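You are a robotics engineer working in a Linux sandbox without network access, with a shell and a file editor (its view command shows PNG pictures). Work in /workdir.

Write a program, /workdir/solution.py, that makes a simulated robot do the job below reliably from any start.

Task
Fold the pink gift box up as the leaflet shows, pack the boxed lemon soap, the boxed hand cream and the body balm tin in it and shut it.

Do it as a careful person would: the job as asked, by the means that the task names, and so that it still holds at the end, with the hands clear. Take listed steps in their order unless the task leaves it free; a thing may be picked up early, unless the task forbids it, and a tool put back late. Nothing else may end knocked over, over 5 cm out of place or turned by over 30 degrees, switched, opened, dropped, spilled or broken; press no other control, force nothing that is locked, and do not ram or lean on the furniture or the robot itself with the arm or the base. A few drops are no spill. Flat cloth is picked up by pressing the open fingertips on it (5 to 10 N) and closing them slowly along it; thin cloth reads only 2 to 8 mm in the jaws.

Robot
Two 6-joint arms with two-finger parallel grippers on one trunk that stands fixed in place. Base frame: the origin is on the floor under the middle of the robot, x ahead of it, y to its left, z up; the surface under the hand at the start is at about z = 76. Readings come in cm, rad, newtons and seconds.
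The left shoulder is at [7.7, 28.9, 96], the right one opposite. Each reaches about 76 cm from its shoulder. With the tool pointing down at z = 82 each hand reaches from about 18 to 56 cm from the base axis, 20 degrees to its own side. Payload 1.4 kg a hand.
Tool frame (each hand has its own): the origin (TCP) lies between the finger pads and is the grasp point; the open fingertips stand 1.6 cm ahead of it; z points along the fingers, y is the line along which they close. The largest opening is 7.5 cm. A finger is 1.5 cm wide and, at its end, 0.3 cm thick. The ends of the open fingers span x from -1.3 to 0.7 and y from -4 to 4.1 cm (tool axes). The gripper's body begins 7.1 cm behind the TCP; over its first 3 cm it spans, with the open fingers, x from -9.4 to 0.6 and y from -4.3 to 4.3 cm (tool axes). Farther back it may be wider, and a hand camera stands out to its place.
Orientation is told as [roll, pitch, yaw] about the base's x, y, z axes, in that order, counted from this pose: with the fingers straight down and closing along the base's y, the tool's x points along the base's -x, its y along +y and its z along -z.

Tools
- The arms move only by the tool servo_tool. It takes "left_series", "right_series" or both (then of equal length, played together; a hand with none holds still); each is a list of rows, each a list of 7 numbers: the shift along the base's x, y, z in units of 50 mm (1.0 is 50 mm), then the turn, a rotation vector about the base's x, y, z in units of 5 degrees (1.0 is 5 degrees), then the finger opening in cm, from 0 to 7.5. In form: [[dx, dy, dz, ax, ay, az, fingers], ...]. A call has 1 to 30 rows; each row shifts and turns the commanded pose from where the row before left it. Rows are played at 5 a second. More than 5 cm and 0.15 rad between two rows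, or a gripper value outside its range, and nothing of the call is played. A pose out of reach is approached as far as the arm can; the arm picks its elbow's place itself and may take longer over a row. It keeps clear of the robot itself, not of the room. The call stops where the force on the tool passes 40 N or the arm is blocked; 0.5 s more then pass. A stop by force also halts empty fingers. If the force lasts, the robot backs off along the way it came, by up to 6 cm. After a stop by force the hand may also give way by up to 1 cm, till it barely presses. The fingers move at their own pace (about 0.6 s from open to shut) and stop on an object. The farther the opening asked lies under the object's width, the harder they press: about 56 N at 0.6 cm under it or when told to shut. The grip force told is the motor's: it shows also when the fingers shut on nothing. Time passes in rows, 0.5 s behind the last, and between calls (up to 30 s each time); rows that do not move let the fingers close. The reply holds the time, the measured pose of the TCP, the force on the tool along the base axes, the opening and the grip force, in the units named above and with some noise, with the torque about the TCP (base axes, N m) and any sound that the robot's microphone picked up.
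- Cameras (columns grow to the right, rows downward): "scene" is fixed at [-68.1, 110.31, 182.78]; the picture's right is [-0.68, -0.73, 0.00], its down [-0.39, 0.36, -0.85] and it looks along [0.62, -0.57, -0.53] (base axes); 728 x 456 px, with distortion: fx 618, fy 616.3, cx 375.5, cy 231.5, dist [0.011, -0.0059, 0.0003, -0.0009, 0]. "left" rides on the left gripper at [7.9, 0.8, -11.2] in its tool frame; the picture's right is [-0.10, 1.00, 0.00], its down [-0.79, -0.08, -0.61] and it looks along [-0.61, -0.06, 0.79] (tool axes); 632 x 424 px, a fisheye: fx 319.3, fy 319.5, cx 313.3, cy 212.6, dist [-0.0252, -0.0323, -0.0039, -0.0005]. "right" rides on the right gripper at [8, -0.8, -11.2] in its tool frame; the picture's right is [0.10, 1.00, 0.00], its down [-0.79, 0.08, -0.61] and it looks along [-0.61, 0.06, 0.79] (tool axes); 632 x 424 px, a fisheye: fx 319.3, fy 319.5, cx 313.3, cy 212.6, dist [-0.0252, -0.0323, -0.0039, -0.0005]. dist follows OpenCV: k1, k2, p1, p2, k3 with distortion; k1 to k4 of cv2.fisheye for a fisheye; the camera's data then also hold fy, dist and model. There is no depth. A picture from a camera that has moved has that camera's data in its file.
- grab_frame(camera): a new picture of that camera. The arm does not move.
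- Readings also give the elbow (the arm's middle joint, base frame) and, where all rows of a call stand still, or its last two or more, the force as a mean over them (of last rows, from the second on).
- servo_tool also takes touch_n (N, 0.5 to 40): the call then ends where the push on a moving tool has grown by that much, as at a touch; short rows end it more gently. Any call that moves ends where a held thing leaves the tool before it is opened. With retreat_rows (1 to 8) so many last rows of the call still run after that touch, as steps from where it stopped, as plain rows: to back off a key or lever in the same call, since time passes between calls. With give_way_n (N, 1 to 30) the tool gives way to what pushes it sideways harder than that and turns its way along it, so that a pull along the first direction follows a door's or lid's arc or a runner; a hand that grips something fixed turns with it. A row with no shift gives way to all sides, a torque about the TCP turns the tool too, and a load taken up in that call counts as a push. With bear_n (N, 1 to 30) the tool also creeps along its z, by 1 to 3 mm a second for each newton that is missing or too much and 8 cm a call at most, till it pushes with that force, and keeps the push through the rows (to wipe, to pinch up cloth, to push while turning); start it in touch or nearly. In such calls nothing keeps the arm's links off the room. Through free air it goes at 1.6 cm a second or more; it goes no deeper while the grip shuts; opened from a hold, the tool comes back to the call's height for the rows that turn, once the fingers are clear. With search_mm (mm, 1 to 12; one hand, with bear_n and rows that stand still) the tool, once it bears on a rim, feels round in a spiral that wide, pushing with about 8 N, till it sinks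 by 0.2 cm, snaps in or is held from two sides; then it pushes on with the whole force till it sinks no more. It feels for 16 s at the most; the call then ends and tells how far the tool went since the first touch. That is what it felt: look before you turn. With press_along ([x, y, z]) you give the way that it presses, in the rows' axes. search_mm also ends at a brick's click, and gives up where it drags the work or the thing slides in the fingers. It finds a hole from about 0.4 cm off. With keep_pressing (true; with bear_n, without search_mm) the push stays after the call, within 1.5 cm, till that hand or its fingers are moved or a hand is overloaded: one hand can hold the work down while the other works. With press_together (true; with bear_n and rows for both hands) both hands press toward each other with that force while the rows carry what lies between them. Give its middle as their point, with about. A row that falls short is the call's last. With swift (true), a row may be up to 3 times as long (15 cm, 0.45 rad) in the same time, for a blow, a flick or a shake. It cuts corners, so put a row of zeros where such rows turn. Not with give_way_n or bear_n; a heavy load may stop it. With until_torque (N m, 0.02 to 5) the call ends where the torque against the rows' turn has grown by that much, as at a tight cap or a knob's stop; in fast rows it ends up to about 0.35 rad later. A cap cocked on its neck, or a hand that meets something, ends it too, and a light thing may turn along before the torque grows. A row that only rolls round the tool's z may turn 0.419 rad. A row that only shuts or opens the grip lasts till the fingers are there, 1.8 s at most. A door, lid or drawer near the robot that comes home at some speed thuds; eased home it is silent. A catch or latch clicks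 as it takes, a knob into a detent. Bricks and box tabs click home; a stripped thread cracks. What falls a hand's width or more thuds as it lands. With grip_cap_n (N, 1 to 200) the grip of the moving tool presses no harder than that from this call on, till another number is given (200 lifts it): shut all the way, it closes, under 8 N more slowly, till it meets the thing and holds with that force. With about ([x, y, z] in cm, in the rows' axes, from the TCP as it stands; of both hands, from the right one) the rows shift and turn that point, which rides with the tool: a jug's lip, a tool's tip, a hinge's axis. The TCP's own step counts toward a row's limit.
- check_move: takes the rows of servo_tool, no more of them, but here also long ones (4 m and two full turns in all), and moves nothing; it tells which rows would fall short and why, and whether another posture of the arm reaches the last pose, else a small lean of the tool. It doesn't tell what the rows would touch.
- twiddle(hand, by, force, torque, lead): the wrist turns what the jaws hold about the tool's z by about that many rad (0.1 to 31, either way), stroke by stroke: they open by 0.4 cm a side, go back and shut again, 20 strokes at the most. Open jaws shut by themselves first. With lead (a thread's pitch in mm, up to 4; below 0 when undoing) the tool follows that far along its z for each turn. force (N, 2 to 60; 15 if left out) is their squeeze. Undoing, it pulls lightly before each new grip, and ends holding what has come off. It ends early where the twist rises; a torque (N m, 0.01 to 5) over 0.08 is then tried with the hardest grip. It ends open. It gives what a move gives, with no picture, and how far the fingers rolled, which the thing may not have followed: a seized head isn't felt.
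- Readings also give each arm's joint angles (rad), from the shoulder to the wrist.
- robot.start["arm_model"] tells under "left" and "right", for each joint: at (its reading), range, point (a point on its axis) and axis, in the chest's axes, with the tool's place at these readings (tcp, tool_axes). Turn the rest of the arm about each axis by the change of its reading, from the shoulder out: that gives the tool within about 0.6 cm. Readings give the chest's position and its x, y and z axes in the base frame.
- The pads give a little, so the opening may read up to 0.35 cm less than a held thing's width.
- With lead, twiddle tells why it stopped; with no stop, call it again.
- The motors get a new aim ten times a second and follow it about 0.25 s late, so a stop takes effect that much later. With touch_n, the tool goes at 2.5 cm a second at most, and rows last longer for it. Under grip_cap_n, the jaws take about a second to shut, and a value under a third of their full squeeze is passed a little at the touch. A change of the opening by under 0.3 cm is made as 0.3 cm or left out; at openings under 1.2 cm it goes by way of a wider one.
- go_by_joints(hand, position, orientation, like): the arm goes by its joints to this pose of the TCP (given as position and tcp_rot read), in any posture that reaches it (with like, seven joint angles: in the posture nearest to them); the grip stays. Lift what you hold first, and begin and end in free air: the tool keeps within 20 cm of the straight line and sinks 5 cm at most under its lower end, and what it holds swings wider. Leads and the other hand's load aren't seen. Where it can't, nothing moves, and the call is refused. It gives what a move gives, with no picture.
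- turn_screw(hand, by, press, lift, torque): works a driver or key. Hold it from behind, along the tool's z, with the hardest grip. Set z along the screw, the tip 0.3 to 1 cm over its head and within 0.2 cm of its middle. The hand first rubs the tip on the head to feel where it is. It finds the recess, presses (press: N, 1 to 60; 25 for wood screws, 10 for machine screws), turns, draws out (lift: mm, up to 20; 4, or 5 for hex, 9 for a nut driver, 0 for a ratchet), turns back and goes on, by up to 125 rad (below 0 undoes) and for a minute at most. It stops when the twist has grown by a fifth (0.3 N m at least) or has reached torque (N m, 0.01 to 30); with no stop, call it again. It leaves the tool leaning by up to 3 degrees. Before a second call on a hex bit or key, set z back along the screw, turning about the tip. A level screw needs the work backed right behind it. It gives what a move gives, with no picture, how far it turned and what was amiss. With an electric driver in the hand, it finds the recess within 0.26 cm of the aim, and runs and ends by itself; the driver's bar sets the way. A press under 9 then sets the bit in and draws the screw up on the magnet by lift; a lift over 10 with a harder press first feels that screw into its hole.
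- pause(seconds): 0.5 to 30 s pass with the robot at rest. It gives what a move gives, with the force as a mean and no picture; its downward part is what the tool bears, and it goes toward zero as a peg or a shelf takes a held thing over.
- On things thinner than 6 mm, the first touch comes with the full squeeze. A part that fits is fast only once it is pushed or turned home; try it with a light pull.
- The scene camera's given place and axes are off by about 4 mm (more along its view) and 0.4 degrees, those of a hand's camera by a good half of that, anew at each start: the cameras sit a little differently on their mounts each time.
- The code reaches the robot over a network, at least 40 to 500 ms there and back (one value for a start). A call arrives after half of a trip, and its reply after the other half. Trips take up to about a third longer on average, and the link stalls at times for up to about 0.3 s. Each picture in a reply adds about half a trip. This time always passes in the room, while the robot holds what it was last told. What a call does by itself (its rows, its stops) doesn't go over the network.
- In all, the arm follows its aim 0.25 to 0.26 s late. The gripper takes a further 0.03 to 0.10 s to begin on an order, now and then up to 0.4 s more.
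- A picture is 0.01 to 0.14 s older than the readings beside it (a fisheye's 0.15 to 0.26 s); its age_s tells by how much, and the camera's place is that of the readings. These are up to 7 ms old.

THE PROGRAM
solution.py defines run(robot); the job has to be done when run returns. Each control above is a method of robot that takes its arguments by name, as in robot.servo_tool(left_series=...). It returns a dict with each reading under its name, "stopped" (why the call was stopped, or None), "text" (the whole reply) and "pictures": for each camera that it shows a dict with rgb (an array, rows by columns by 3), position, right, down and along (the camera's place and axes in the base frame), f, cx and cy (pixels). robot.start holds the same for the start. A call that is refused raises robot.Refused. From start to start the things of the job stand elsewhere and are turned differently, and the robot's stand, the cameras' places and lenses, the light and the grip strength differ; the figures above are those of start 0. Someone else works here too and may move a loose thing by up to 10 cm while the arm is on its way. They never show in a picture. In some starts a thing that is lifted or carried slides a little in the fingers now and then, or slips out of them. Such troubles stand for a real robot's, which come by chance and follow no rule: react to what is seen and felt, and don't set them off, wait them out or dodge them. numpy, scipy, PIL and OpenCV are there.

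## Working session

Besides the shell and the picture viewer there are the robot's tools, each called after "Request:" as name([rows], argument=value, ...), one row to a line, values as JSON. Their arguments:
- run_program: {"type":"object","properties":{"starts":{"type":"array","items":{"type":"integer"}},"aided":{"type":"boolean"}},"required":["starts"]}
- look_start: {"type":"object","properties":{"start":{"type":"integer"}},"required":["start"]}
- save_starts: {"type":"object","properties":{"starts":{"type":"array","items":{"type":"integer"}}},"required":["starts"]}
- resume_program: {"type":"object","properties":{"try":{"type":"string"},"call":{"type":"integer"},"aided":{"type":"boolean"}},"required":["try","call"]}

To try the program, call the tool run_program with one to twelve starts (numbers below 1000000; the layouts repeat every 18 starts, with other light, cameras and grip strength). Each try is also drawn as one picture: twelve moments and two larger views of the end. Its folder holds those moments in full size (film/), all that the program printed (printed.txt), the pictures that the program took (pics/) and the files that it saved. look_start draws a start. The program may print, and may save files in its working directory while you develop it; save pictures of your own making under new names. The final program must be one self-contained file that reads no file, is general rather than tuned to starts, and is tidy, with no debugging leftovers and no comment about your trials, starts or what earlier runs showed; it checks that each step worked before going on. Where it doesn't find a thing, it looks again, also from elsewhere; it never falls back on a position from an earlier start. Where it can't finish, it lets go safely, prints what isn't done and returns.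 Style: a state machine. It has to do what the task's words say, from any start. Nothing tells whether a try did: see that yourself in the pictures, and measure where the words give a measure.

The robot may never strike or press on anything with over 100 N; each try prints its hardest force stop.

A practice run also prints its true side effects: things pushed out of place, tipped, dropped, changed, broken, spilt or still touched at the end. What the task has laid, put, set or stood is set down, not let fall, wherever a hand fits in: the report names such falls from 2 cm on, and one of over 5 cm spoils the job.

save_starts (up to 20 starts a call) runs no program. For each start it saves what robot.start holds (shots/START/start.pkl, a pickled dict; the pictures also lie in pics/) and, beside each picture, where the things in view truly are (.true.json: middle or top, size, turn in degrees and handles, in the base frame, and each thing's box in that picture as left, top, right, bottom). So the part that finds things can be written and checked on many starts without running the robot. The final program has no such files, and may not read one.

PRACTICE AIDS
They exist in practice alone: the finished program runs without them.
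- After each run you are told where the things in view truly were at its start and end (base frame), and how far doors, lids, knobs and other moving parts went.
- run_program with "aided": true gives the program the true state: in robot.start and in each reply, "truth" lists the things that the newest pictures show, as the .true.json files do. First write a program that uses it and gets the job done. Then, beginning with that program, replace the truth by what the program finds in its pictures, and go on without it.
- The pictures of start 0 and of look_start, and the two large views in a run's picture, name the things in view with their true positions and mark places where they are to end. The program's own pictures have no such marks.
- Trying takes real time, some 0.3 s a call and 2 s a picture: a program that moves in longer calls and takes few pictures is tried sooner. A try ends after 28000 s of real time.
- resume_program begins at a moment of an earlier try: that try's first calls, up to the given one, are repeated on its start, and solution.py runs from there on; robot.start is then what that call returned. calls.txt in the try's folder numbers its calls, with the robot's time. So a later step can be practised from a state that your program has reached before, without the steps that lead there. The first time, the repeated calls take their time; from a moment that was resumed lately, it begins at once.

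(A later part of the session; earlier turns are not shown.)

```bash
cd /workdir; cat src/h_job.py; cat dev/shim.py; cat dev/build.sh dev/lg
```

```text
# ---------------------------------------------------------------- the job

class State(enum.Enum):
    SURVEY = 'the box and the things around it are found'
    SIDES = 'the sides are up'
    EARS = 'the ears are turned in'
    FRONT_WALL = 'the front wall is rolled over the ears and locked'
    BACK_WALL = 'the back wall is up'
    WINGS = 'the wings of the lid are turned in'
    FLAP = 'the flap of the lid is turned in'
    PACK = 'the goods are packed'
    LID = 'the lid is shut'
    RECOVER = 'the hands have let go'
    DONE = 'the hands are clear'


class GiveUp(Exception):
    """A step has been tried too often."""


SIDE_STATIONS = {FAR: (32.5, -7, 0), NEAR: (38.5, -8, 0)}
EAR_STATION, FRONT_STATION, LID_STATION = (33.5, -10.4, 0), (32, -15, 0), (33, -7, 0)
WING_STATION, WING_TILT, FLAP_STATION, SHUT_STATION = (33, -1, -28), 12, (33, -2, -3), (33, -8, 0)
SURVEY_POSES = ((35, 6, 93, 0, 25, 0), (33, 6, 87, -80, 0, -10), (31, 4, 84, 20, -5, -25))
LEAFLET_POSES = (((27, 24, 98), 35, 15), ((24, 16, 100), 45, 30), ((24, 30, 100), 15, 30))
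GOODS_POSES = ((40, 8, 92, 30), (42, 22, 92, 25), (34, 14, 100, 20), (28, 8, 95, 0))


def pose_distance(a, b):
    return norm((a - b) * (1, 1, 25))


class Job:
    """The state machine. Each state does one piece of work, looks at the result and names the next state."""

    def __init__(self, robot):
        self.bot, self.tries, self.goods = Bot(robot), collections.Counter(), {}
        self.state, self.interrupted, self.side_order, self.packed = State.SURVEY, None, (FAR, NEAR), set()

    def run(self):
        work = {State.SURVEY: self.survey, State.SIDES: self.raise_sides, State.EARS: self.turn_ears,
                State.FRONT_WALL: self.fold_front, State.BACK_WALL: self.raise_back, State.WINGS: self.turn_wings,
                State.FLAP: self.turn_flap, State.PACK: self.pack, State.LID: self.shut, State.RECOVER: self.recover}
        try:
            while self.state is not State.DONE:
                try:
                    self.state = work[self.state]()
                except (Setback, self.bot.robot.Refused) as trouble:
                    print(f'Setback: {trouble}.')
                    self.count('recovering', most=25)
                    self.interrupted = self.interrupted if self.state is State.RECOVER else self.state
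                    self.state = State.RECOVER
        except GiveUp as reason:
            steps = list(State)[:-2]
            first = steps.index(self.interrupted if self.state is State.RECOVER else self.state)
            print(f'Stopped: {reason}. Not done: ' + '; '.join(step.value for step in steps[first:]) + '.')
        self.let_go()

    @property
    def box(self):
        return self.bot.box

    def count(self, *what, most):
        self.tries[what] += 1
        if self.tries[what] > most:
            raise GiveUp(' '.join(map(str, what)) + f' was tried {most} times')

    # ------------------------------------------------------------ looking around

    def look_from(self, arm, tip, R, opening):
        """A view from a pose in the base frame, or None if the arm has no room there."""
        links, margin = arm.reach(vec(*tip), R)
        if margin < .08 or arm.room(links, opening, self.bot.obstacles(arm)) < 1.5:
            return None
        arm.fly_to(links, opening)
        view = self.bot.view(arm.name)
        view.fit = self.bot.look(view)
        return view

    def survey(self):
        bot = self.bot
        self.count('finding the box', most=3)
        pictures = bot.robot.start['pictures'] if self.tries['finding the box',] == 1 else {}
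        views = [bot.view(camera, pictures.get(camera)) for camera in (SCENE, *HANDS)]
        bot.belief.reset(POSE, bot.seek(views, vec(35, 0, 0), (16, 24, rad(48))), (3, 3, .1))
        for view in views[1:]:
            bot.look(view)
        self.find_leaflet(views)
        for arm in bot.arms:
            s, y = SIDE[arm.name], np.clip(self.box.place[1] - 4, -8, 2)
            bot.other(arm).park()
            own = [self.look_from(arm, (x, y + s * side, z), hand(s * yaw, lean_u, s * lean_v), OPEN)
                   for x, side, z, yaw, lean_u, lean_v in SURVEY_POSES]
            own = [view for view in own if view]
            if not any(view.fit.sound for view in own):
                raise Setback(f'the {arm.name} camera does not find the box')
            bot.belief.measure(PART[arm.name][SEAT], *fit_seat([view.picture for view in own], arm.seat))
            views += own
        for good in GOODS:
            self.find_good(good, views)
        self.mark_strip()
        self.side_order = (NEAR, FAR) if self.box.place[0] > 35 else (FAR, NEAR)
        return State.SIDES

    def find_leaflet(self, views):
        for tip, yaw, lean in LEAFLET_POSES:
            view = self.look_from(self.bot.left, tip, rz(rad(yaw)) @ hand(0, lean), SHUT)
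            views = views + [view] * bool(view)
            leaflet = find_leaflet(views)
            if leaflet is not None:
                self.bot.things['leaflet'] = leaflet
                return

    def note_good(self, good, pose):
        if pose is not None:
            self.goods[good], self.bot.things[good.name] = pose, good.balls(pose)
        return pose is not None

    def find_good(self, good, views):
        """Find a good in these views or, failing that, in new ones from here and there."""
        bot, around = self.bot, self.goods.get(good, vec(55, -3))
        for view in views:
            view.place(bot.belief.state)
        if self.note_good(good, find_good(good, views, around, 32, TABLE + .8)):
            return True
        for (x, y, z, lean), arm in itertools.product(GOODS_POSES, bot.arms[::-1]):
            bot.other(arm).park()
            view = self.look_from(arm, (x, SIDE[arm.name] * y - 4, z), hand(0, lean), SHUT)
            if view and self.note_good(good, find_good(good, [view], around, 45, TABLE + .8)):
                return True
        return False

    def mark_strip(self):
        """The goods lie in a row on a wooden strip, with tall things behind it."""
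        places = np.array([pose[:3] * (U + V) for pose in self.goods.values()])
        if len(places) > 1:
            along = np.linalg.svd(places - places.mean(0))[2][0]
            axes = np.array([np.cross(along, UP) * np.sign(along[1]), along, UP])
            middle, length = places.mean(0) + TABLE * UP, np.arange(-19, 19.1, 2)
            self.bot.things['strip'] = balls(grid((-3, 0, 3), length, [.5]) @ axes + middle, .6)
            behind = np.vstack([grid([6.5], length, np.arange(1, 9, 2)), grid([9], length, np.arange(9, 17, 2))])
            self.bot.things['behind'] = balls(behind @ axes + middle, .8)

    def look_at_box(self):
        """Look the box over from several sides, until two views agree with what is believed."""
        agreed = 0
        for (u, v, z, yaw, lean_v), arm in itertools.product(((0, 2, 17, 0, 0), (0, 6, 14, -70, -15), (-6, 10, 22, 0, 0)), self.bot.arms):
            s = SIDE[arm.name]
            self.bot.other(arm).park()
            tip = self.box.world(vec(u, s * v, z))
            view = self.look_from(arm, (np.clip(tip[0], 27, 42), *tip[1:]), hand(s * yaw, 0, s * lean_v), SHUT)
            agreed += bool(view and view.fit.sound)
            if agreed == 2:
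                return
        if not agreed:
            views = [self.bot.view(camera) for camera in (SCENE, *HANDS)]
            self.bot.belief.reset(POSE, self.bot.seek(views, vec(35, -5, 0), (18, 26, rad(60))), (3, 3, .1))
            raise Setback('the box is not seen')

    # ------------------------------------------------------------ placing the box

    def station(self, wanted, routine, leeway=2.5, tilt=0.):
        """A pose near the wanted one at which there is room for a routine; None if the box may stay."""
        bot, box = self.bot, Box(np.r_[self.box.state[POSE], rad(tilt), self.box.state[4:]])
        here, fixtures = box.state[POSE], bot.fixtures()
        standing = any(box[side_name(su)] > 70 for su in (FAR, NEAR))
        wanted = vec(*wanted[:2], rad(wanted[2]) if standing else here[2])

        def clearance(pose):
            return (cdist(box.moved(pose).surface(rims=True), fixtures[:, :3]) - fixtures[:, 3]).min()

        def fits(pose, slack):
            needed = min(slack, clearance(here) - .3)
            return (clearance(pose) > slack and all(clearance(p) > needed for p in np.linspace(here, pose, 5)[1:-1])
                    and bot.can(routine, pose, slack))

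        if pose_distance(here, wanted) < leeway and bot.can(routine, here, .2):
            return None
        offsets = grid(np.arange(-6, 6.1), np.arange(-10, 10.1, 2), rad([0, -5, 5, -10, 10]) if standing else [0])
        poses = wanted + sorted(offsets, key=lambda offset: pose_distance(offset, 0))
        for slack in (.9, .4, 0):
            pose = next((pose for pose in poses[:250] if fits(pose, slack)), None)
            if pose is not None:
                return None if pose_distance(here, pose) < leeway and bot.can(routine, here, min(slack, .2) - .1) else pose
        if bot.can(routine, here, -.5):
            return None
        raise GiveUp('there is no place at which the arms have room')

    def moved_for(self, wanted, routine, leeway=2.5):
        """Move the box if a routine needs that, and tell whether it did."""
        pose, bot = self.station(wanted, routine, leeway), self.bot
        if pose is None:
            return False
        self.count('moving the box', most=30)
        if bot.left.hold == 'side':
            release_side(bot.left)
        standing = [su for su in (NEAR, FAR) if self.box[side_name(su)] > 70]
        if standing:
            carry_box(side_arm(bot, standing[0]), standing[0], pose)
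        else:
            travel = np.r_[(pose - self.box.state[POSE])[:2], 0] / .7
            drag_blank(bot, travel * min(1, 12 / norm(travel)))
        return True

    # ------------------------------------------------------------ folding

    def raise_sides(self):
        todo = [su for su in self.side_order if self.box[side_name(su)] < 81]
        if not todo:
            return State.EARS
        su = todo[0]
        name = side_name(su)
        bends, lifts = self.tries['loosen_side', name], self.tries['lift_side', name]
        loose = bends > lifts and self.box[name] > (7 if bends > lifts + 1 else 11)
        steps = (loosen_side, lift_side, crease_side)[2 if self.box[name] > 30 else int(loose):]
        if not self.moved_for(SIDE_STATIONS[su], lambda bot: [step(bot, su) for step in steps], 4 if len(steps) == 3 else 20):
            self.count(steps[0].__name__, name, most=6)
            steps[0](self.bot, su)
        return State.SIDES

    def ears_to_turn(self, ends):
        return [(su, sv) for sv in ends for su in (NEAR, FAR)
                if not 84 < self.box[ear_name(su, sv)] < 98 and self.tries['turning the', ear_name(su, sv)] < 3]

    def turn_ear(self, bot, su, sv):
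        angle = bot.box[ear_name(su, sv)]
        turn_ear(bot, su, sv, 151 if angle < 72 else 60 if angle > 98 else 135)

    def turn_ears(self):
        todo = self.ears_to_turn((FRONT, BACK))
        if not todo:
            return State.FRONT_WALL
        if not self.moved_for(EAR_STATION, lambda bot: [self.turn_ear(bot, *ear) for ear in todo], 3):
            self.count('turning the', ear_name(*todo[0]), most=3)
            self.turn_ear(self.bot, *todo[0])
        return State.EARS

    def fold_front(self):
        wall, bend = self.box['front wall'], inner_bend(self.box)
        bends, folds = self.tries['loosen_front',], self.tries['prefold_front',]
        if wall > 82 and bend > 160:
            if self.tries['level_wall_top',]:
                return State.BACK_WALL
            steps = (level_wall_top,)
        elif wall > 15 and bend > 30:
            steps = (roll_front,)
        else:
            steps = (loosen_front, prefold_front, roll_front)[int(bends >= folds + 2 and bend > 7):]
        if not self.moved_for(FRONT_STATION, lambda bot: [step(bot) for step in steps], 2.5 if len(steps) == 3 else 20):
            self.count(steps[0].__name__, most=5)
            steps[0](self.bot)
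        return State.FRONT_WALL

    def raise_back(self):
        if self.box['back wall'] > 28:
            return State.WINGS
        ears = self.ears_to_turn([BACK])
        if ears:
            self.count('turning the', ear_name(*ears[0]), most=3)
            self.turn_ear(self.bot, *ears[0])
        elif not self.moved_for(LID_STATION, raise_lid):
            self.count('raising the back wall', most=4)
            raise_lid(self.bot)
        return State.BACK_WALL

    def turn_wings(self):
        todo = [su for su in (NEAR, FAR) if self.box[wing_name(su)] < 84]
        if not todo:
            return State.FLAP
        pose = self.station(WING_STATION, lambda bot: (hold_tray(bot, bot.box.state[POSE], WING_TILT), fold_wing(bot, todo[0])),
                            6, WING_TILT)
        if pose is not None or self.box['base'] < 5:
            self.bot.right.park()
            hold_tray(self.bot, self.box.state[POSE] if pose is None else pose, WING_TILT)
        self.count('turning the', wing_name(todo[0]), most=4)
        fold_wing(self.bot, todo[0])
        return State.WINGS

    def turn_flap(self):
        if self.box['flap'] > 42:
            self.bot.right.park()
            if self.bot.left.hold:
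                release_side(self.bot.left)
            return State.PACK
        pose = self.station(FLAP_STATION, lambda bot: (hold_tray(bot), fold_flap(bot)), 3)
        if pose is not None or self.box['base'] > 5 or self.bot.left.hold != 'side':
            self.bot.right.park()
            hold_tray(self.bot, self.box.state[POSE] if pose is None else pose)
        self.count('turning the flap', most=4)
        fold_flap(self.bot)
        return State.FLAP

    # ------------------------------------------------------------ packing and shutting

    def pack(self):
        bot, todo = self.bot, [good for good in GOODS if good not in self.packed]
        if not todo:
            return State.LID
        good = todo[0]
        self.count('packing the', good.name, most=10)
        if good.name not in bot.things and not self.find_good(good, [bot.view(camera) for camera in HANDS]):
            raise Setback(f'the {good.name} is not seen')
        if on_free_floor(self.box, good, self.goods[good]):
            self.packed.add(good)
            return State.PACK
        grasp = plan_grasp(bot, good, self.goods[good], bot.arms)
        if grasp is None:
            arm = draw_nearer(bot, good, self.goods[good])
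            self.see_good(arm, good, self.goods[good], 10, TABLE + .7)
            return State.PACK
        arm, before = grasp.arm, self.goods[good]
        bot.other(arm).park()
        arm.fly(*raised(in_box_axes(self.box, grasp.tip, grasp.R), 5)[:2], opening=min(OPEN, good.size[1] + 3))
        if self.see_good(arm, good, before, 14, before[2]) and norm((self.goods[good] - before)[:2]) < 1.5:
            grasp = plan_grasp(bot, good, self.goods[good], [arm])
            if grasp and norm(rotvec(self.box.axes @ arm.pose()[1] @ grasp.R.T)) < .45:
                pack_good(bot, good, grasp)
                self.see_good(arm, good, self.box.world(grasp.spot.at), 8, TABLE + .3)
        return State.PACK

    def see_good(self, arm, good, around, radius, height):
        """Look for a good from where an arm is; if it is not seen there, forget where it was."""
        view = self.bot.view(arm.name)
        self.bot.look(view)
        self.bot.things.pop(good.name, None)
        return self.note_good(good, find_good(good, [view], around, radius, height))

    def shut(self):
        if self.box['back wall'] > 80 and self.box['back wall'] + self.box['lid'] > 174:
            return State.DONE
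        for good in GOODS:
            self.bot.things.pop(good.name, None)
        if not self.moved_for(SHUT_STATION, shut_lid, 7):
            self.count('shutting the lid', most=3)
            shut_lid(self.bot)
        return State.LID

    # ------------------------------------------------------------ letting go

    def let_go(self):
        """Set down what the hands hold, open them, and take them away from the box."""
        for arm in self.bot.arms[::-1]:
            for step in (self.set_down, self.draw_back, Arm.park):
                try:
                    step(arm)
                except (Setback, self.bot.robot.Refused) as trouble:
                    print(f'While letting go: {trouble}.')

    def set_down(self, arm):
        at, R = arm.pose()
        if arm.hold == 'side' and at[2] > TRAY_GRASP.at[2] + .8:
            arm.move(TRAY_GRASP)
        elif len(arm.load) and arm.width > 2:
            arm.move(Goal(vec(*at[:2], 1), R), speed=1)
        else:
            arm.move(Goal(at, R))
        if arm.hold == 'side':
            self.bot.belief.expect('base', 0, .2)
        arm.load = arm.load[:0]
        if arm.opening < arm.width or arm.cap < FULL_GRIP:
            arm.grip(min(OPEN, arm.width + 2))

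    def draw_back(self, arm):
        (at, R), arm.hold = arm.pose(), None
        if arm.room(arm.links(), arm.opening, self.bot.obstacles(arm)) < 1.5:
            arm.move(Goal(at - 4 * R[:, 2] + UP, R))

    def recover(self):
        self.let_go()
        if self.interrupted is not State.SURVEY:
            self.bot.belief.loosen(2, 6, 6)
            self.look_at_box()
        return self.interrupted


def run(robot):
    Job(robot).run()


# ================================================================ DEV SHIM
import pickle, base64, sys, time
np.set_printoptions(precision=2, suppress=True, linewidth=200)
NM = lambda n: {'lid flap': 'flap'}.get(n, n).replace('right', 'near').replace('left', 'far').replace('lid wing', 'wing')
AB = lambda n: ''.join({'near': 'N', 'far': 'F'}.get(w, w[0]) for w in n.split())
class Tap:
    def __init__(s, r, n=0, T=None):
        s._r = r; s.n = n; s.start = r.start; s.T = T or {}; s.Refused = r.Refused; s.log = []; s.t = 0; s.note(r.start); s.fresh = set()
    def note(s, r):
        s.t = r.get('time', s.t); s.fresh = set()
        for t in r.get('truth') or []:
            k = NM(t['name'][14:]) if t['name'].startswith('pink') else t['name']; s.T[k] = t; s.fresh.add(k)
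        for l in r.get('text', '').split('\n'):
            if any(k in l for k in ('heard', 'out of reach', 'leant', 'stopped in', 'left the', 'slip')) and s.n: print('  TEXT', s.n, l[:150])
    def __getattr__(s, k):
        def call(**kw):
            s.n += 1; r = getattr(s._r, k)(**kw)
            if k != 'check_move': s.note(r)
            return r
        return call
def true_pose(tap):
    t = tap.T.get('')
    if t is None: return None
    p = np.r_[t['centre'][:2], wrap(rad(t['yaw'] - 180))]
    p[:2] -= (rz(p[2]) @ tilted(t['tilt'], ZERO))[:2]
    return p
def angles(tap):
    return ' '.join(f"{AB(n)}{tap.T[n]['now']:.0f}" + '?' * (n not in tap.fresh) for n in BLANK.names[1:] if n in tap.T and abs(tap.T[n]['now']) >= 1)
def errors(bot):
    tap = bot.robot; p = true_pose(tap)
    if p is None: return str((bot.belief.state[:3] * [1, 1, 57.3]).round(1)) + ' ' + ' '.join(f'{AB(n)}{bot.box[n]:.0f}' for n in BLANK.names[1:] if abs(bot.box[n]) > 2)
    return 'e' + str(((bot.belief.state[:3] - p) * [1, 1, 57.3]).round(1)) + '?' * ('' not in tap.fresh) + ' ' + ' '.join(f"{AB(n)}{bot.box[n]:.0f}/{tap.T[n]['now']:.0f}" for n in BLANK.names[1:] if n in tap.fresh and abs(bot.box[n] - tap.T[n]['now']) > 3)
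def tell(arm, tag, pad=ZERO):
    bot = arm.bot; at, R = arm.pose(pad); p = true_pose(bot.robot)
    print(' ', tag, arm.name[0], at.round(1), 'F', (bot.box.axes.T @ arm.force).round().astype(int), 'g%.1f' % arm.width, angles(bot.robot), '' if p is None else (p * [1, 1, 57.3]).round(1))
def plain(o):
    if isinstance(o, Belief): return ('B', o.__dict__)
    return o
class Pick(pickle.Pickler):
    def persistent_id(s, o): return ('S', o.name) if isinstance(o, State) else ('G', GOODS.index(o)) if isinstance(o, Good) else None
class Unpick(pickle.Unpickler):
    def persistent_load(s, p): return State[p[1]] if p[0] == 'S' else GOODS[p[1]]
import io
def dumps(o): b = io.BytesIO(); Pick(b).dump(o); return b.getvalue()
def loads(b): return Unpick(io.BytesIO(b)).load()
def dump(job):
    bot = job.bot; skip = ('robot', 'bot', 'belief', 'left', 'right', 'arms', 'states')
    f = lambda o: {k: v for k, v in o.__dict__.items() if k not in skip}
    return dumps(dict(job=f(job), bot=f(bot), belief=f(bot.belief), arms=[f(a) for a in bot.arms], n=bot.robot.n, T=bot.robot.T, t=bot.robot.t))
def undump(data, robot):
    d = loads(data); job = Job.__new__(Job); bot = job.bot = Bot.__new__(Bot); bot.belief = Belief()
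    bot.left, bot.right = bot.arms = Arm.__new__(Arm), Arm.__new__(Arm); bot.robot = robot and Tap(robot, d['n'], d['T'])
    for o, v in zip((job, bot, bot.belief, *bot.arms), (d['job'], d['bot'], d['belief'], *d['arms'])): o.__dict__.update(v)
    for a in bot.arms: a.bot = bot
    return job
JOB = [None]
def mark(name):
    tap = JOB[0].bot.robot; open(f'm{tap.n}.pkl', 'wb').write(dump(JOB[0])); p = true_pose(tap)
    print(f'## {name} @{tap.n} t{tap.t:.0f}', angles(tap), '' if p is None else (p * [1, 1, 57.3]).round(1))
_look, _view = Bot.look, Bot.view
def view(self, camera, picture=None):
    v = _view(self, camera, picture); v.call = 0 if picture else self.robot.n; return v
def look(self, view, *guesses, **kw):
    before = dump(JOB[0]); fit = _look(self, view, *guesses, **kw)
    self.robot.log.append(dict(call=view.call, camera=view.camera, state=before, guesses=guesses, fresh=self.robot.fresh, pic={k: v for k, v in view.picture.items() if k != 'rgb'}))
    print(f'  look@{view.call} {view.camera[0]} {fit.found[0]:.0f}/{fit.expected[0]:.0f} s{fit.surprise:.0f}' + ' BAD' * (not fit.sound), errors(self)); return fit
Bot.look, Bot.view = look, view
BLOB = None
MOCK = False
STOP = None
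class Halt(BaseException): pass
def traced(f):
    @functools.wraps(f)
    def g(first, *a, **k):
        bot = getattr(first, 'bot', first)
        if isinstance(bot, Rehearsal): return f(first, *a, **k)
        print(f'> {f.__name__}', *[x.name if hasattr(x, 'name') else np.round(x * [1, 1, 57.3] if f.__name__ in ('carry_box', 'hold_tray') else x, 1) if isinstance(x, np.ndarray) else x for x in a if not isinstance(x, Grasp)], f'@{bot.robot.n} t{bot.robot.t:.0f}')
        r = f(first, *a, **k); p = true_pose(bot.robot); print('  =', angles(bot.robot), '' if p is None else (p * [1, 1, 57.3]).round(1)); return r
    return g
for _n in 'drag_blank carry_box loosen_side lift_side crease_side turn_ear loosen_front prefold_front roll_front click_front level_wall_top hold_tray raise_lid fold_wing fold_flap shut_lid pack_good draw_nearer'.split():
    if _n in globals(): globals()[_n] = traced(globals()[_n])
def staged(name):
    f = getattr(Job, name)
    def g(self):
        if self.state.name == STOP: mark(STOP); raise Halt
        if getattr(self, 'marked', None) != self.state: self.marked = self.state; mark(self.state.name)
        else: open(f'm{self.bot.robot.n}.pkl', 'wb').write(dump(self))
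        return f(self)
    setattr(Job, name, g)
for _n in 'survey raise_sides turn_ears fold_front raise_back turn_wings turn_flap pack shut recover'.split(): staged(_n)
_note = Job.note_good
def note_good(self, good, pose):
    t = [v for k, v in self.bot.robot.T.items() if good.name in k]
    print('  good', good.name, None if pose is None else (pose * [1, 1, 1, 57.3]).round(1), *([t[0]['centre'], t[0]['yaw'], t[0]['tilt']] if t else [])); return _note(self, good, pose)
Job.note_good = note_good
_leaf = find_leaflet
def find_leaflet(views):
    r = _leaf(views); print('  leaflet', None if r is None else (r[-11, :2].round(1), r[0, :2].round(1))); return r
def run(robot):
    if BLOB:
        key = lambda d: abs(loads(d).get('t', 0) - robot.start.get('time', 0))
        job = undump(min(map(base64.b64decode, BLOB), key=key), robot)
    else: job = Job(Tap(robot))
    JOB[0] = job; t0 = time.time(); so = sys.stdout
    if not MOCK: sys.stdout = open('log.txt', 'w', buffering=1)
    try: (globals().get('main') or Job.run)(job)
    except Halt: pass
    except Exception:
        if MOCK: raise
        import traceback; traceback.print_exc(file=sys.stdout); print(traceback.format_exc()[-300:], file=so)
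    finally:
        pickle.dump(job.bot.robot.log, open('looks.pkl', 'wb')); open('end.pkl', 'wb').write(dump(job)); print('END', job.state.name, 'calls', job.bot.robot.n, 'sim %.0f real %.0f' % (job.bot.robot.t, time.time() - t0), angles(job.bot.robot)); sys.stdout = so
#!/bin/bash
# build.sh [STOP=STATE] [RUN_startN:CALL ...] [files.py ...] : solution = src + shim + files
cd /workdir/dev; B=""; S=""; F=""
for a in "$@"; do case $a in STOP=*) S="STOP = '${a#STOP=}'";; *:*) B="$B b'$(base64 -w0 ../runs/${a%:*}/m${a#*:}.pkl)',";; *) F="$F $a";; esac; done
cat ../src/*.py shim.py $F > ../solution.py; echo "$S" >> ../solution.py; [ -n "$B" ] && echo "BLOB = [$B]" >> ../solution.py; python3 -m py_compile ../solution.py && echo built
#!/bin/bash
# lg RUN START [from to] : log without sound looks
f=$(ls -d /workdir/runs/$(printf %03d $1)_start$2)/log.txt
awk -v a=${3:-0} -v b=${4:-99999} '{ if (match($0,/@[0-9]+/)) n=substr($0,RSTART+1,RLENGTH-1)+0; if (n>=a && n<=b) print }' $f | cut -c1-${W:-130}
```

```bash
cd /workdir; cat src/c_vision.py src/c_world.py; cat dev/e35.py; cat dev/why.py dev/sub.py
```

```text
# ---------------------------------------------------------------- pictures

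def camera_pose(picture):
    a, _, b = np.linalg.svd(np.array([picture['right'], picture['down'], picture['along']]).T)
    return np.array(picture['position'], float), a @ b


def white_balance(picture):
    """Channel gains that make the light, colourless surfaces of a picture grey."""
    rgb = cv2.blur(picture['rgb'], (5, 5)).reshape(-1, 3) + 1.
    grey = rgb[(np.ptp(rgb, axis=1) < .2 * rgb.max(1)) & (rgb.min(1) > 70) & (rgb.max(1) < 245)]
    return 1 / np.median(grey / grey.mean(1, keepdims=True), axis=0) if len(grey) > 500 else np.ones(3)


def ramp(value, low, high):
    return np.clip((value - low) / (high - low), 0, 1)


class View:
    """A picture with its camera's pose, its colour channels and what the robot hides of it."""

    def __init__(self, camera, picture, gains, hiding, locate=None):
        self.camera, self.picture, self.hiding, self.locate = camera, picture, hiding, locate
        self.position, self.axes = camera_pose(picture)
        self.rgb = picture['rgb'].astype(np.float32) * gains.astype(np.float32)
        self.light = self.rgb.sum(2) + 15
        self.red = self.rgb[..., 0] - self.rgb[..., 1]
        blue = cv2.GaussianBlur(self.rgb[..., 2] - self.rgb[..., 1], (0, 0), 1) / self.light
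        self.pink = ramp(self.red / self.light, .035, .075) * ramp(blue, -.05, -.02)
        self.clear = np.zeros(self.light.shape, np.uint8)
        self.clear[3:-3, 3:-3] = 1

    def place(self, state):
        if self.locate:
            self.position, self.axes = self.locate(state[PART[self.camera]])

    def pose_slopes(self, state):
        """How the camera shifts and turns with each of its errors."""
        errors = state[PART[self.camera]]
        poses = [self.locate(errors + step) for step in 1e-4 * np.eye(len(errors))]
        return np.array([np.r_[p - self.position, rotvec(R @ self.axes.T)] for p, R in poses]).T / 1e-4

    def blank_out(self, tip, R, opening):
        """Leave out the fisheye's dark corners and the hand that carries it."""
        rows, columns = np.indices(self.clear.shape)
        self.clear[np.hypot(columns - self.picture['cx'], rows - self.picture['cy']) > .98 * self.picture['f']] = 0
        finger = ([(-.54, 0, 0), (.67, 0, 0), (.67, .27, 0), (-2.8, 0, -3), (.9, .66, -3)],
                  [(-2.8, 0, -3), (.9, 0, -3), (.9, .66, -3), (-9, 0, -6.5), (1, 2, -6.5), (1, 0, -8), (1, 2, -8)])
        parts = [(np.array(p) + opening / 2 * V) * [1, s, 1] for p in finger for s in (-1, 1)]
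        parts.append(np.array([(x, y, z) for x in (-9, .7) for y in (-4.8, 0, 4.8) for z in (-7.5, -14)]))
        mask = np.zeros_like(self.clear)
        for part in parts:
            cv2.fillConvexPoly(mask, cv2.convexHull(self.project(part @ R.T + tip).astype(np.int32)), 1)
        self.clear[cv2.dilate(mask, np.ones((11, 11), np.uint8)) > 0] = 0

    def project(self, points):
        return project(self.picture, (points - self.position) @ self.axes)

    def floor_point(self, pixel, height):
        """The point at this height that shows at a pixel."""
        x, y = (pixel - [self.picture['cx'], self.picture['cy']]) / self.picture['f']
        ray = self.axes @ vec(x, y, np.hypot(x, y) / np.tan(np.hypot(x, y) + 1e-9) if self.locate else 1)
        return self.position + ray * (height - self.position[2]) / min(ray[2], -.05)

    def slope(self, points, normals):
        """How fast each point's picture moves along its normal as the point moves along x, y, z."""
        at = self.project(points)
        return np.stack([((self.project(points + .01 * d) - at) * normals).sum(1) * 100 for d in np.eye(3)], 1)

    def sees(self, points):
        """Whether points are in the picture, with no part of the robot before them."""
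        rays = points - self.position
        seen = (read(self.clear, self.project(points), 0) > 0) & (unit(rays) @ self.axes[:, 2] > .4)
        near, far = (np.sort((PLATE - self.position)[:, None] / (rays + 1e-9), axis=0)[k] for k in (0, 1))
        seen &= np.maximum(near.max(1), 0) > np.minimum(far.min(1), 1)
        for ball in self.hiding:
            middle = ball[:3] - self.position
            along = np.clip(rays @ middle / (rays ** 2).sum(1), 0, 1)
            seen &= norm(along[:, None] * rays - middle, axis=1) > ball[3]
        return seen


def project(picture, points):
    """Pixels of points given in the camera's axes."""
    k, (x, y, z) = picture['dist'], np.moveaxis(points, -1, 0)
    if picture['model'] == 'fisheye':
        r = np.maximum(np.hypot(x, y), 1e-9)
        angle = np.arctan2(r, z)
        t = np.minimum(angle, 1.25) ** 2
        gain = angle * (1 + t * (k[0] + t * (k[1] + t * (k[2] + t * k[3])))) / r
        x, y = x * gain, y * gain
    else:
        x, y = x / np.maximum(z, 1e-3), y / np.maximum(z, 1e-3)
        t = np.minimum(x * x + y * y, 2)
        gain = 1 + t * (k[0] + t * (k[1] + t * k[4]))
        x, y = (x * gain + 2 * k[2] * x * y + k[3] * (t + 2 * x * x),
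                y * gain + 2 * k[3] * x * y + k[2] * (t + 2 * y * y))
    return np.stack([picture['cx'] + picture['f'] * x, picture['cy'] + picture['fy'] * y], -1)


def read(channel, pixels, order=1):
    return map_coordinates(channel, [pixels[..., 1], pixels[..., 0]], order=order)


def search(views, points, weights, around, spans):
    """The x, y and turn within these spans at which a thing's points (z from the table) are the pinkest."""
    reach = np.ceil(np.abs(points[:, :2]).max() * 1.42 + max(spans[:2]))
    across = np.arange(-reach, reach + 1)
    levels, level = np.unique(np.round(points[:, 2]), return_inverse=True)
    space = np.stack(np.meshgrid(across + around[0], across + around[1], levels + TABLE, indexing='ij'), -1)
    cells = space.reshape(-1, 3)
    votes = sum((2 * read(v.pink, v.project(cells)) - 1) * v.sees(cells) for v in views).reshape(space.shape[:3])
    shifts = np.array(list(itertools.product(*(range(-int(s), int(s) + 1) for s in spans[:2]))))
    found = []
    for angle in around[2] + np.arange(-spans[2], spans[2] + .01, rad(3)):
        at = np.round((points @ rz(angle).T)[:, :2] + reach).astype(int) + shifts[:, None]
        scores = votes[at[..., 0], at[..., 1], level] @ weights
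        found.append((scores.max() / np.abs(weights).sum(), *(around[:2] + shifts[scores.argmax()]), angle))
    score, *pose = max(found)
    return np.array(pose), score


def window_means(profiles, start, stop):
    """Means of each profile from start to stop (in samples, one pair a profile), about every sample."""
    sums = np.c_[np.zeros(len(profiles)), np.cumsum(profiles, 1)]
    at = np.arange(profiles.shape[1])[None]
    a, b = (np.clip(at + np.reshape(k, (-1, 1)), 0, profiles.shape[1]) + np.zeros((len(profiles), 1), int)
            for k in (start, np.add(stop, 1)))
    return (np.take_along_axis(sums, b, 1) - np.take_along_axis(sums, a, 1)) / np.maximum(b - a, 1)


def centroid_near(weights, offsets, best, reach):
    weights = np.maximum(weights, 0) * (np.abs(offsets - offsets[best][:, None]) <= reach)
    return (weights * offsets).sum(1) / (weights.sum(1) + 1e-9)


def find_edges(view, pixels, normals, ranges, strips, lined):
    """Shift along each normal to where the pink ends or, if lined, to the grey strip of a cut edge."""
    offsets = np.arange(-np.ceil(ranges.max()) - 9, np.ceil(ranges.max()) + 9.1, .5)
    spots = pixels[:, None] + offsets[:, None] * normals[:, None]
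    pink, red, light = read(view.pink, spots), read(view.red, spots), read(view.light, spots)
    half = np.clip(np.round(strips).astype(int), 1, 8)
    before, after = window_means(pink, -10, -2), window_means(pink, 2, 10)
    step = (before - after) * (window_means(light, 2 * half + 2, 2 * half + 8) > .6 * window_means(light, -10, -2))
    tint = red / (light + 1)
    flanks = np.minimum(window_means(tint, -half - 6, -half - 2), window_means(tint, half + 2, half + 6))
    groove = (flanks - window_means(tint, -half, half)) / np.maximum(flanks, .08) * (flanks > .065)
    score = np.where(lined[:, None], groove * 2.5, step)
    score *= (window_means(read(view.clear, spots, 0), -10, 10) > .99) & (np.abs(offsets) <= ranges[:, None])
    best = (np.minimum(score, 1.2) * (1 - .25 * (offsets / ranges[:, None]) ** 2)).argmax(1)
    rows = np.arange(len(best))
    shift = np.where(lined, centroid_near(flanks[rows, best][:, None] - tint, offsets, best, half[:, None] / 2 + 1),
                     centroid_near(-np.gradient(red, axis=1), offsets, best, 2.5))
    return shift, score[rows, best] > .6


class Edges:
    """The rims of the card that a view should show: as an outline, or as a cut edge before more card."""

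    def __init__(self, view, box):
        R, t = frames = box.frames()
        panel, cut = BLANK.rim_panel, BLANK.rim_cut
        point = np.einsum('nij,nj->ni', R[panel], BLANK.rim) + t[panel]
        out, face = np.einsum('nij,nj->ni', R[panel], BLANK.rim_out), R[panel, :, 2]
        along, ray, distance = np.cross(face, out), unit(point - view.position), norm(point - view.position, axis=1)
        across = np.cross(along, ray)
        fine = norm(across, axis=1) > .3
        across = unit(across) * np.where((across * out).sum(1) < 0, -1, 1)[:, None]
        pixel = distance / view.picture['f']
        strip = np.abs((face * across).sum(1)) * 2 * HALF_CARD / pixel * cut * ((out * ray).sum(1) < 0)
        hits = first_hits(frames, view.position, point)
        hits[np.arange(len(point)), panel] = np.inf
        bare = hits.min(1) > 1 - np.where(cut, .05, .35) / distance
        depth = [first_hits(frames, view.position, point + ((k + np.sign(k) * strip / 2) * pixel)[:, None] * across).min(1)
                 for k in (-5, 3, 7)]
        card = np.isfinite(depth)
        lined = card[0] & card[1] & (strip > 1) & (depth[1] > 1 + .8 / distance)
        keep = fine & bare & (lined | card[0] & ~card[1] & ~card[2]) & view.sees(point)
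        shift = np.where(cut[:, None], -np.sign((face * ray).sum(1))[:, None] * face, across)
        self.point = point = (point + HALF_CARD * shift * ~lined[:, None])[keep]
        self.strip, self.lined, self.carried = strip[keep], lined[keep], BLANK.carried[panel[keep]]
        self.pixel = view.project(point)
        tangent, outward = (view.project(point + .02 * way[keep]) - self.pixel for way in (along, across))
        self.normal = unit(tangent[:, ::-1] * [1, -1] + 1e-12)
        self.normal *= np.sign((self.normal * outward).sum(1))[:, None]
        pivots = np.einsum('pij,pj->pi', R, BLANK.crease) + t
        swing = np.cross(np.einsum('pij,pj->pi', R, BLANK.axis), point[:, None] - pivots)
        swing[:, 0] = np.cross(-box.axes[:, 0], point - box.world(FRONT_EDGE))
        self.motion = np.concatenate([np.broadcast_to([U, V], (len(point), 2, 3)), np.cross(UP, point - box.place)[:, None],
                                      swing * self.carried[..., None]], 1)

    def slopes(self, view, state):
        """How far each edge moves in the picture with each number of the belief."""
        slope, J = view.slope(self.point, self.normal), np.zeros((len(self.point), len(state)))
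        J[:, :BOX_SIZE] = np.einsum('nkj,nj->nk', self.motion, slope)
        J[:, PART[view.camera]] = np.c_[-slope, np.cross(slope, self.point - view.position)] @ view.pose_slopes(state)
        return J


EDGE_NOISE = 1.5


class Fit:
    """A belief brought up to date with the edges that one view shows."""

    def __init__(self, view, prior):
        self.belief = belief = copy.deepcopy(prior)
        self.found = self.expected = np.zeros(len(BLANK.names))
        stiffness = np.linalg.inv(prior.cov)
        for scale in (1, 1, .6, .35, .2, .1, 0, 0):
            view.place(belief.state)
            edges = Edges(view, belief.box)
            if len(edges.point) < 15:
                break
            J = edges.slopes(view, belief.state)
            ranges = np.clip(2 * np.sqrt(np.abs((J @ (scale ** 2 * prior.cov + belief.cov) * J).sum(1))), 3, 45)
            shift, found = find_edges(view, edges.pixel, edges.normal, ranges, edges.strip, edges.lined)
            step = np.zeros(len(stiffness))
            for width in (1, .5, .25, .15, .1):
                weight = found / (1 + ((shift - J @ step) / np.maximum(width * ranges, .8)) ** 2) ** 2 / EDGE_NOISE ** 2
                information = (J.T * weight) @ J + stiffness
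                step = np.linalg.solve(information, (J.T * weight) @ shift - stiffness @ (belief.state - prior.state))
            belief.state, belief.cov = belief.state + step, np.linalg.inv(information)
            good = found & (np.abs(shift - J @ step) < 1.5)
            self.found, self.expected = good @ edges.carried, edges.carried.sum(0)
        self.surprise = (belief.state - prior.state) @ stiffness @ (belief.state - prior.state)
        self.share = self.found[0] / max(self.expected[0], 1)
        self.score = self.found[0] - .7 * (self.expected[0] - self.found[0]) - self.surprise / 2
        self.sound = self.found[0] >= 20 and self.share > .55 and self.surprise < 60


def fit_seat(pictures, seat):
    """The error of a hand camera's seat and its covariance, from the edges of the open fingers."""
    points, tangents, outs = [], [], []
    for mirror in (vec(1, 1, 1), vec(1, -1, 1)):
        for a, b, out, spots in (((.667, 4.02, -.13), (.854, 4.41, -3.16), V, np.linspace(.1, 1, 10)),
                                 ((-.544, 3.75, -.13), (-2.78, 3.75, -3.16), -U, np.linspace(.08, 1, 10)),
                                 ((.667, 3.75, -.13), (.667, 4.02, -.13), UP, (.35, .5, .65)),
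                                 ((.667, 3.75, -.13), (-.544, 3.75, -.13), UP, (.3, .5, .7))):
            a, b = mirror * a, mirror * b
            points += [a + t * (b - a) for t in spots]
            tangents, outs = tangents + [unit(b - a)] * len(spots), outs + [mirror * out] * len(spots)
    points, error, spread = np.array(points), np.zeros(6), ARM_SPREAD[SEAT]
    greys = [picture['rgb'].astype(np.float32).mean(2) for picture in pictures]

    def pixels(error, shift=ZERO):
        return project(pictures[0], (points + shift - seat[0] - error[:3]) @ turn(error[3:]) @ seat[1])

    for reach in (20, 14, 9, 6, 4, 4):
        at, offsets = pixels(error), np.arange(-reach, reach + .01, .25)
        normal = unit((pixels(error, .05 * np.array(tangents)) - at)[:, ::-1] * [1, -1])
        normal *= np.sign(((pixels(error, .05 * np.array(outs)) - at) * normal).sum(1))[:, None]
        profile = np.mean([read(grey, at[:, None] + offsets[:, None] * normal[:, None]) for grey in greys], 0)
        rise = np.maximum(profile[:, 4:] - profile[:, :-4], 0) ** 2
        seen = at + centroid_near(rise, offsets[2:-2], rise.argmax(1), 1.5)[:, None] * normal
        fit = least_squares(lambda e: np.r_[((pixels(e) - seen) * normal).sum(1) / .3, e / spread], error,
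                            loss='soft_l1', x_scale=spread)
        error = fit.x
    return error, np.linalg.inv(fit.jac.T @ fit.jac)


# ---------------------------------------------------------------- the leaflet and the goods

DRAWINGS = ((-14.8, 5.5, 3.2), (-2.3, 5.2, 3.6), (12.8, 4.6, 3.4), (-14.8, 14.5, 2), (-4.7, 14.3, 2), (6, 14, 2.2),
            (15.8, 14, 2.3), (-14.8, 23.2, 1.8), (-5, 23.2, 1.8), (5.3, 23.2, 1.8), (15.3, 23.6, 2))


def on_easel(spots):
    """Points of the leaflet (across, up its slope) from the middle of its easel."""
    return np.c_[.48 * spots[:, 1] - 9.65, -spots[:, 0], .88 * spots[:, 1]]


def find_leaflet(views):
    """Balls that cover the leaflet and the foot of its easel, found by its pink drawings; None if it is not seen."""
    spots = grid(np.arange(-20, 20.1, 1), np.arange(1, 28, 1.14))
    outside = np.min([norm(spots - (a, b), axis=1) - r for a, b, r in DRAWINGS], axis=0)
    weights = (outside < 0) / (outside < 0).sum() - (outside > 2) / (outside > 2).sum()
    pose, score = search(views, on_easel(spots), weights, vec(44, 50, 0), (18, 22, rad(30)))
    if score < .4:
        return None
    points = np.vstack([on_easel(grid(np.linspace(-21, 21, 22), np.linspace(0, 30, 16))),
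                        grid(np.linspace(-9.6, 9.6, 11), [-21], [0])])
    return balls(points @ rz(pose[2]).T + vec(*pose[:2], TABLE), .8)


class Good(NamedTuple):
    """A thing to pack: its size, the hues and least saturation of its coloured part, and where that part begins."""
    name: str
    size: tuple
    hues: tuple
    saturation: float
    coloured_from: float = 0.

    @property
    def round(self):
        return self.size[0] == self.size[1]

    def outline(self, pose, lowest=0.):
        """Points along its upper and lower rim for a pose (x, y, z of its foot, turn)."""
        rim = np.array([polar(U, V, a) for a in range(0, 360, 15)]) if self.round else grid((-1, 0, 1), (-1, 0, 1), [0])
        points = np.vstack([rim * self.size / 2 + z * UP for z in (lowest, self.size[2])])
        return points @ rz(pose[3]).T + pose[:3]

    def balls(self, pose):
        across = (np.linspace(-s / 2 + 1, s / 2 - 1, int(s / 1.2)) for s in self.size[:2])
        points = grid(*across, [self.size[2] - 1])
        points = points[norm(points[:, :2], axis=1) < (1.8 if self.round else 9)]
        return balls(points @ rz(pose[3]).T + pose[:3], 1.1)


CREAM = Good('hand cream', (11.5, 3, 2.6), (85, 170), .17)
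SOAP = Good('lemon soap', (7.5, 4.8, 2.6), (37, 62), .45)
TIN = Good('body balm tin', (5.2, 5.2, 2.4), (195, 235), .28, 1.4)
GOODS = (CREAM, TIN, SOAP)
COMPASS = np.array([polar(U, V, a)[:2] for a in range(0, 360, 10)])


class Patch(NamedTuple):
    """A patch of colour in a view: how far it reaches in each direction in which its end is seen."""
    view: View
    middle: np.ndarray
    directions: np.ndarray
    reach: np.ndarray


def patches(view, good):
    hue, saturation, value = np.moveaxis(cv2.cvtColor(cv2.GaussianBlur(view.rgb, (0, 0), .7), cv2.COLOR_RGB2HSV), 2, 0)
    mask = (hue > good.hues[0]) & (hue < good.hues[1]) & (saturation > good.saturation) & (value > 22)
    mask = cv2.morphologyEx(mask.astype(np.uint8), cv2.MORPH_OPEN, np.ones((2, 2), np.uint8), anchor=(0, 0))
    count, labels = cv2.connectedComponents(cv2.morphologyEx(mask, cv2.MORPH_CLOSE, np.ones((7, 7), np.uint8)))
    found = []
    for label in range(1, count):
        pixels = np.argwhere(labels == label)[:, ::-1]
        if len(pixels) >= 50:
            along = pixels @ COMPASS.T
            seen = read(view.clear, pixels[along.argmax(0)] + 2 * COMPASS, 0) > 0
            found.append(Patch(view, pixels.mean(0), COMPASS[seen], along.max(0)[seen] + .5))
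    return [patch for patch in found if len(patch.reach) >= 16]


def fit_good(good, seen, start, height):
    """The pose at which a good fills these patches, and its misfit (cm); its foot is at about some height."""
    def misfit(pose):
        points = good.outline(pose, good.coloured_from)
        return np.concatenate([((p.view.project(points) @ p.directions.T).max(0) - p.reach)
                               * norm(start - p.view.position) / p.view.picture['f'] for p in seen])

    limits = vec(-np.inf, -np.inf, height - .8, -np.inf), vec(np.inf, np.inf, height + .5, np.inf)
    fits = [least_squares(lambda pose: np.r_[misfit(pose), 2 * (pose[2] - height)], vec(*start[:2], height, rad(a)),
                          bounds=limits, loss='soft_l1', f_scale=.3, max_nfev=20)
            for a in ((0,) if good.round else (0, 60, 120))]
    pose = min(fits, key=lambda fit: fit.cost).x
    return pose, np.sqrt(np.mean(misfit(pose) ** 2))


def find_good(good, views, around, radius, height):
    """The pose of a good that lies within a radius of some place, or None if the views do not show it."""
    def spot(patch):
        return patch.view.floor_point(patch.middle, height + .8 * good.size[2])

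    seen = [patch for view in views for patch in patches(view, good) if norm(spot(patch)[:2] - around[:2]) < radius]
    fits = [(*fit_good(good, [patch], spot(patch), height), patch) for patch in seen]
    fits = [(pose, misfit, patch) for pose, misfit, patch in fits if misfit < .35]
    if not fits:
        return None
    best = min(fits, key=lambda fit: fit[1] + .01 * norm(fit[0][:2] - around[:2]) + .005 * norm(fit[0][:3] - fit[2].view.position))[0]
    same = [patch for pose, _, patch in fits if norm(pose[:2] - best[:2]) < 3 and patch.view.locate]
    return fit_good(good, same, best[:3], height)[0] if len(same) > 1 else best
def main(job):
    import re
    bot=job.bot; rng=np.random.default_rng(1); out=[]
    tip0,R0,*_=forward(LEFT,bot.left.order)
    while len(out)<120:
        R=hand(rng.choice([-90,-90,-90,0,90,45,-45])+rng.uniform(-25,25),rng.uniform(-25,20),rng.uniform(-50,10)); z=rng.uniform(73,83); y=rng.uniform(-8,14); g=rng.choice([0,4.5,7.5])
        xs=np.arange(32,17.9,-.5)
        if min(inverse(LEFT,vec(x,y,z),R)[1] for x in xs[::4])<.03: continue
        rows=[[*((vec(32,y,z)-R@TIP-(tip0-R0@TIP))/5),*(deg(rotvec(R@R0.T))/5),g]]+[[-.1,0,0,0,0,0,g]]*(len(xs)-1)
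        t=bot.robot.check_move(left_series=[list(map(float,r)) for r in rows])['text']; out.append((R,y,z,g,t))
    pickle.dump(out,open('plate.pkl','wb'))
"""why.py PKL routine-expr : map where a routine fails"""
exec(open('/workdir/dev/off.py').read())
import traceback,sys
def why(bot,routine,pose,slack=.4):
    try: routine(Rehearsal(bot,pose,slack))
    except Setback as e:
        tb=[t for t in traceback.extract_tb(e.__traceback__) if t.name not in ('g','why','<lambda>','<listcomp>','move','way','play','fly','hover','follow','fly_to','order_for')]
        return str(e).replace("a place is out of the ","").replace("the ","").replace(" arm","").replace(" has no","").replace(" is at end of a","")[:11]+':'+tb[-1].name[:6]+str(tb[-1].lineno)
    return 'ok'
def load(p): return undump(open(p,'rb').read(),None)
def sub(f,a,b,n=1):
    f='/workdir/src/'+f if '/' not in f else f
    s=open(f).read(); assert s.count(a)==n,(f,a,s.count(a)); open(f,'w').write(s.replace(a,b))
def between(f,a,b,new):
    f='/workdir/src/'+f if '/' not in f else f
    s=open(f).read(); i=s.index(a); j=s.index(b,i) if b else len(s); open(f,'w').write(s[:i]+new+s[j:])
```

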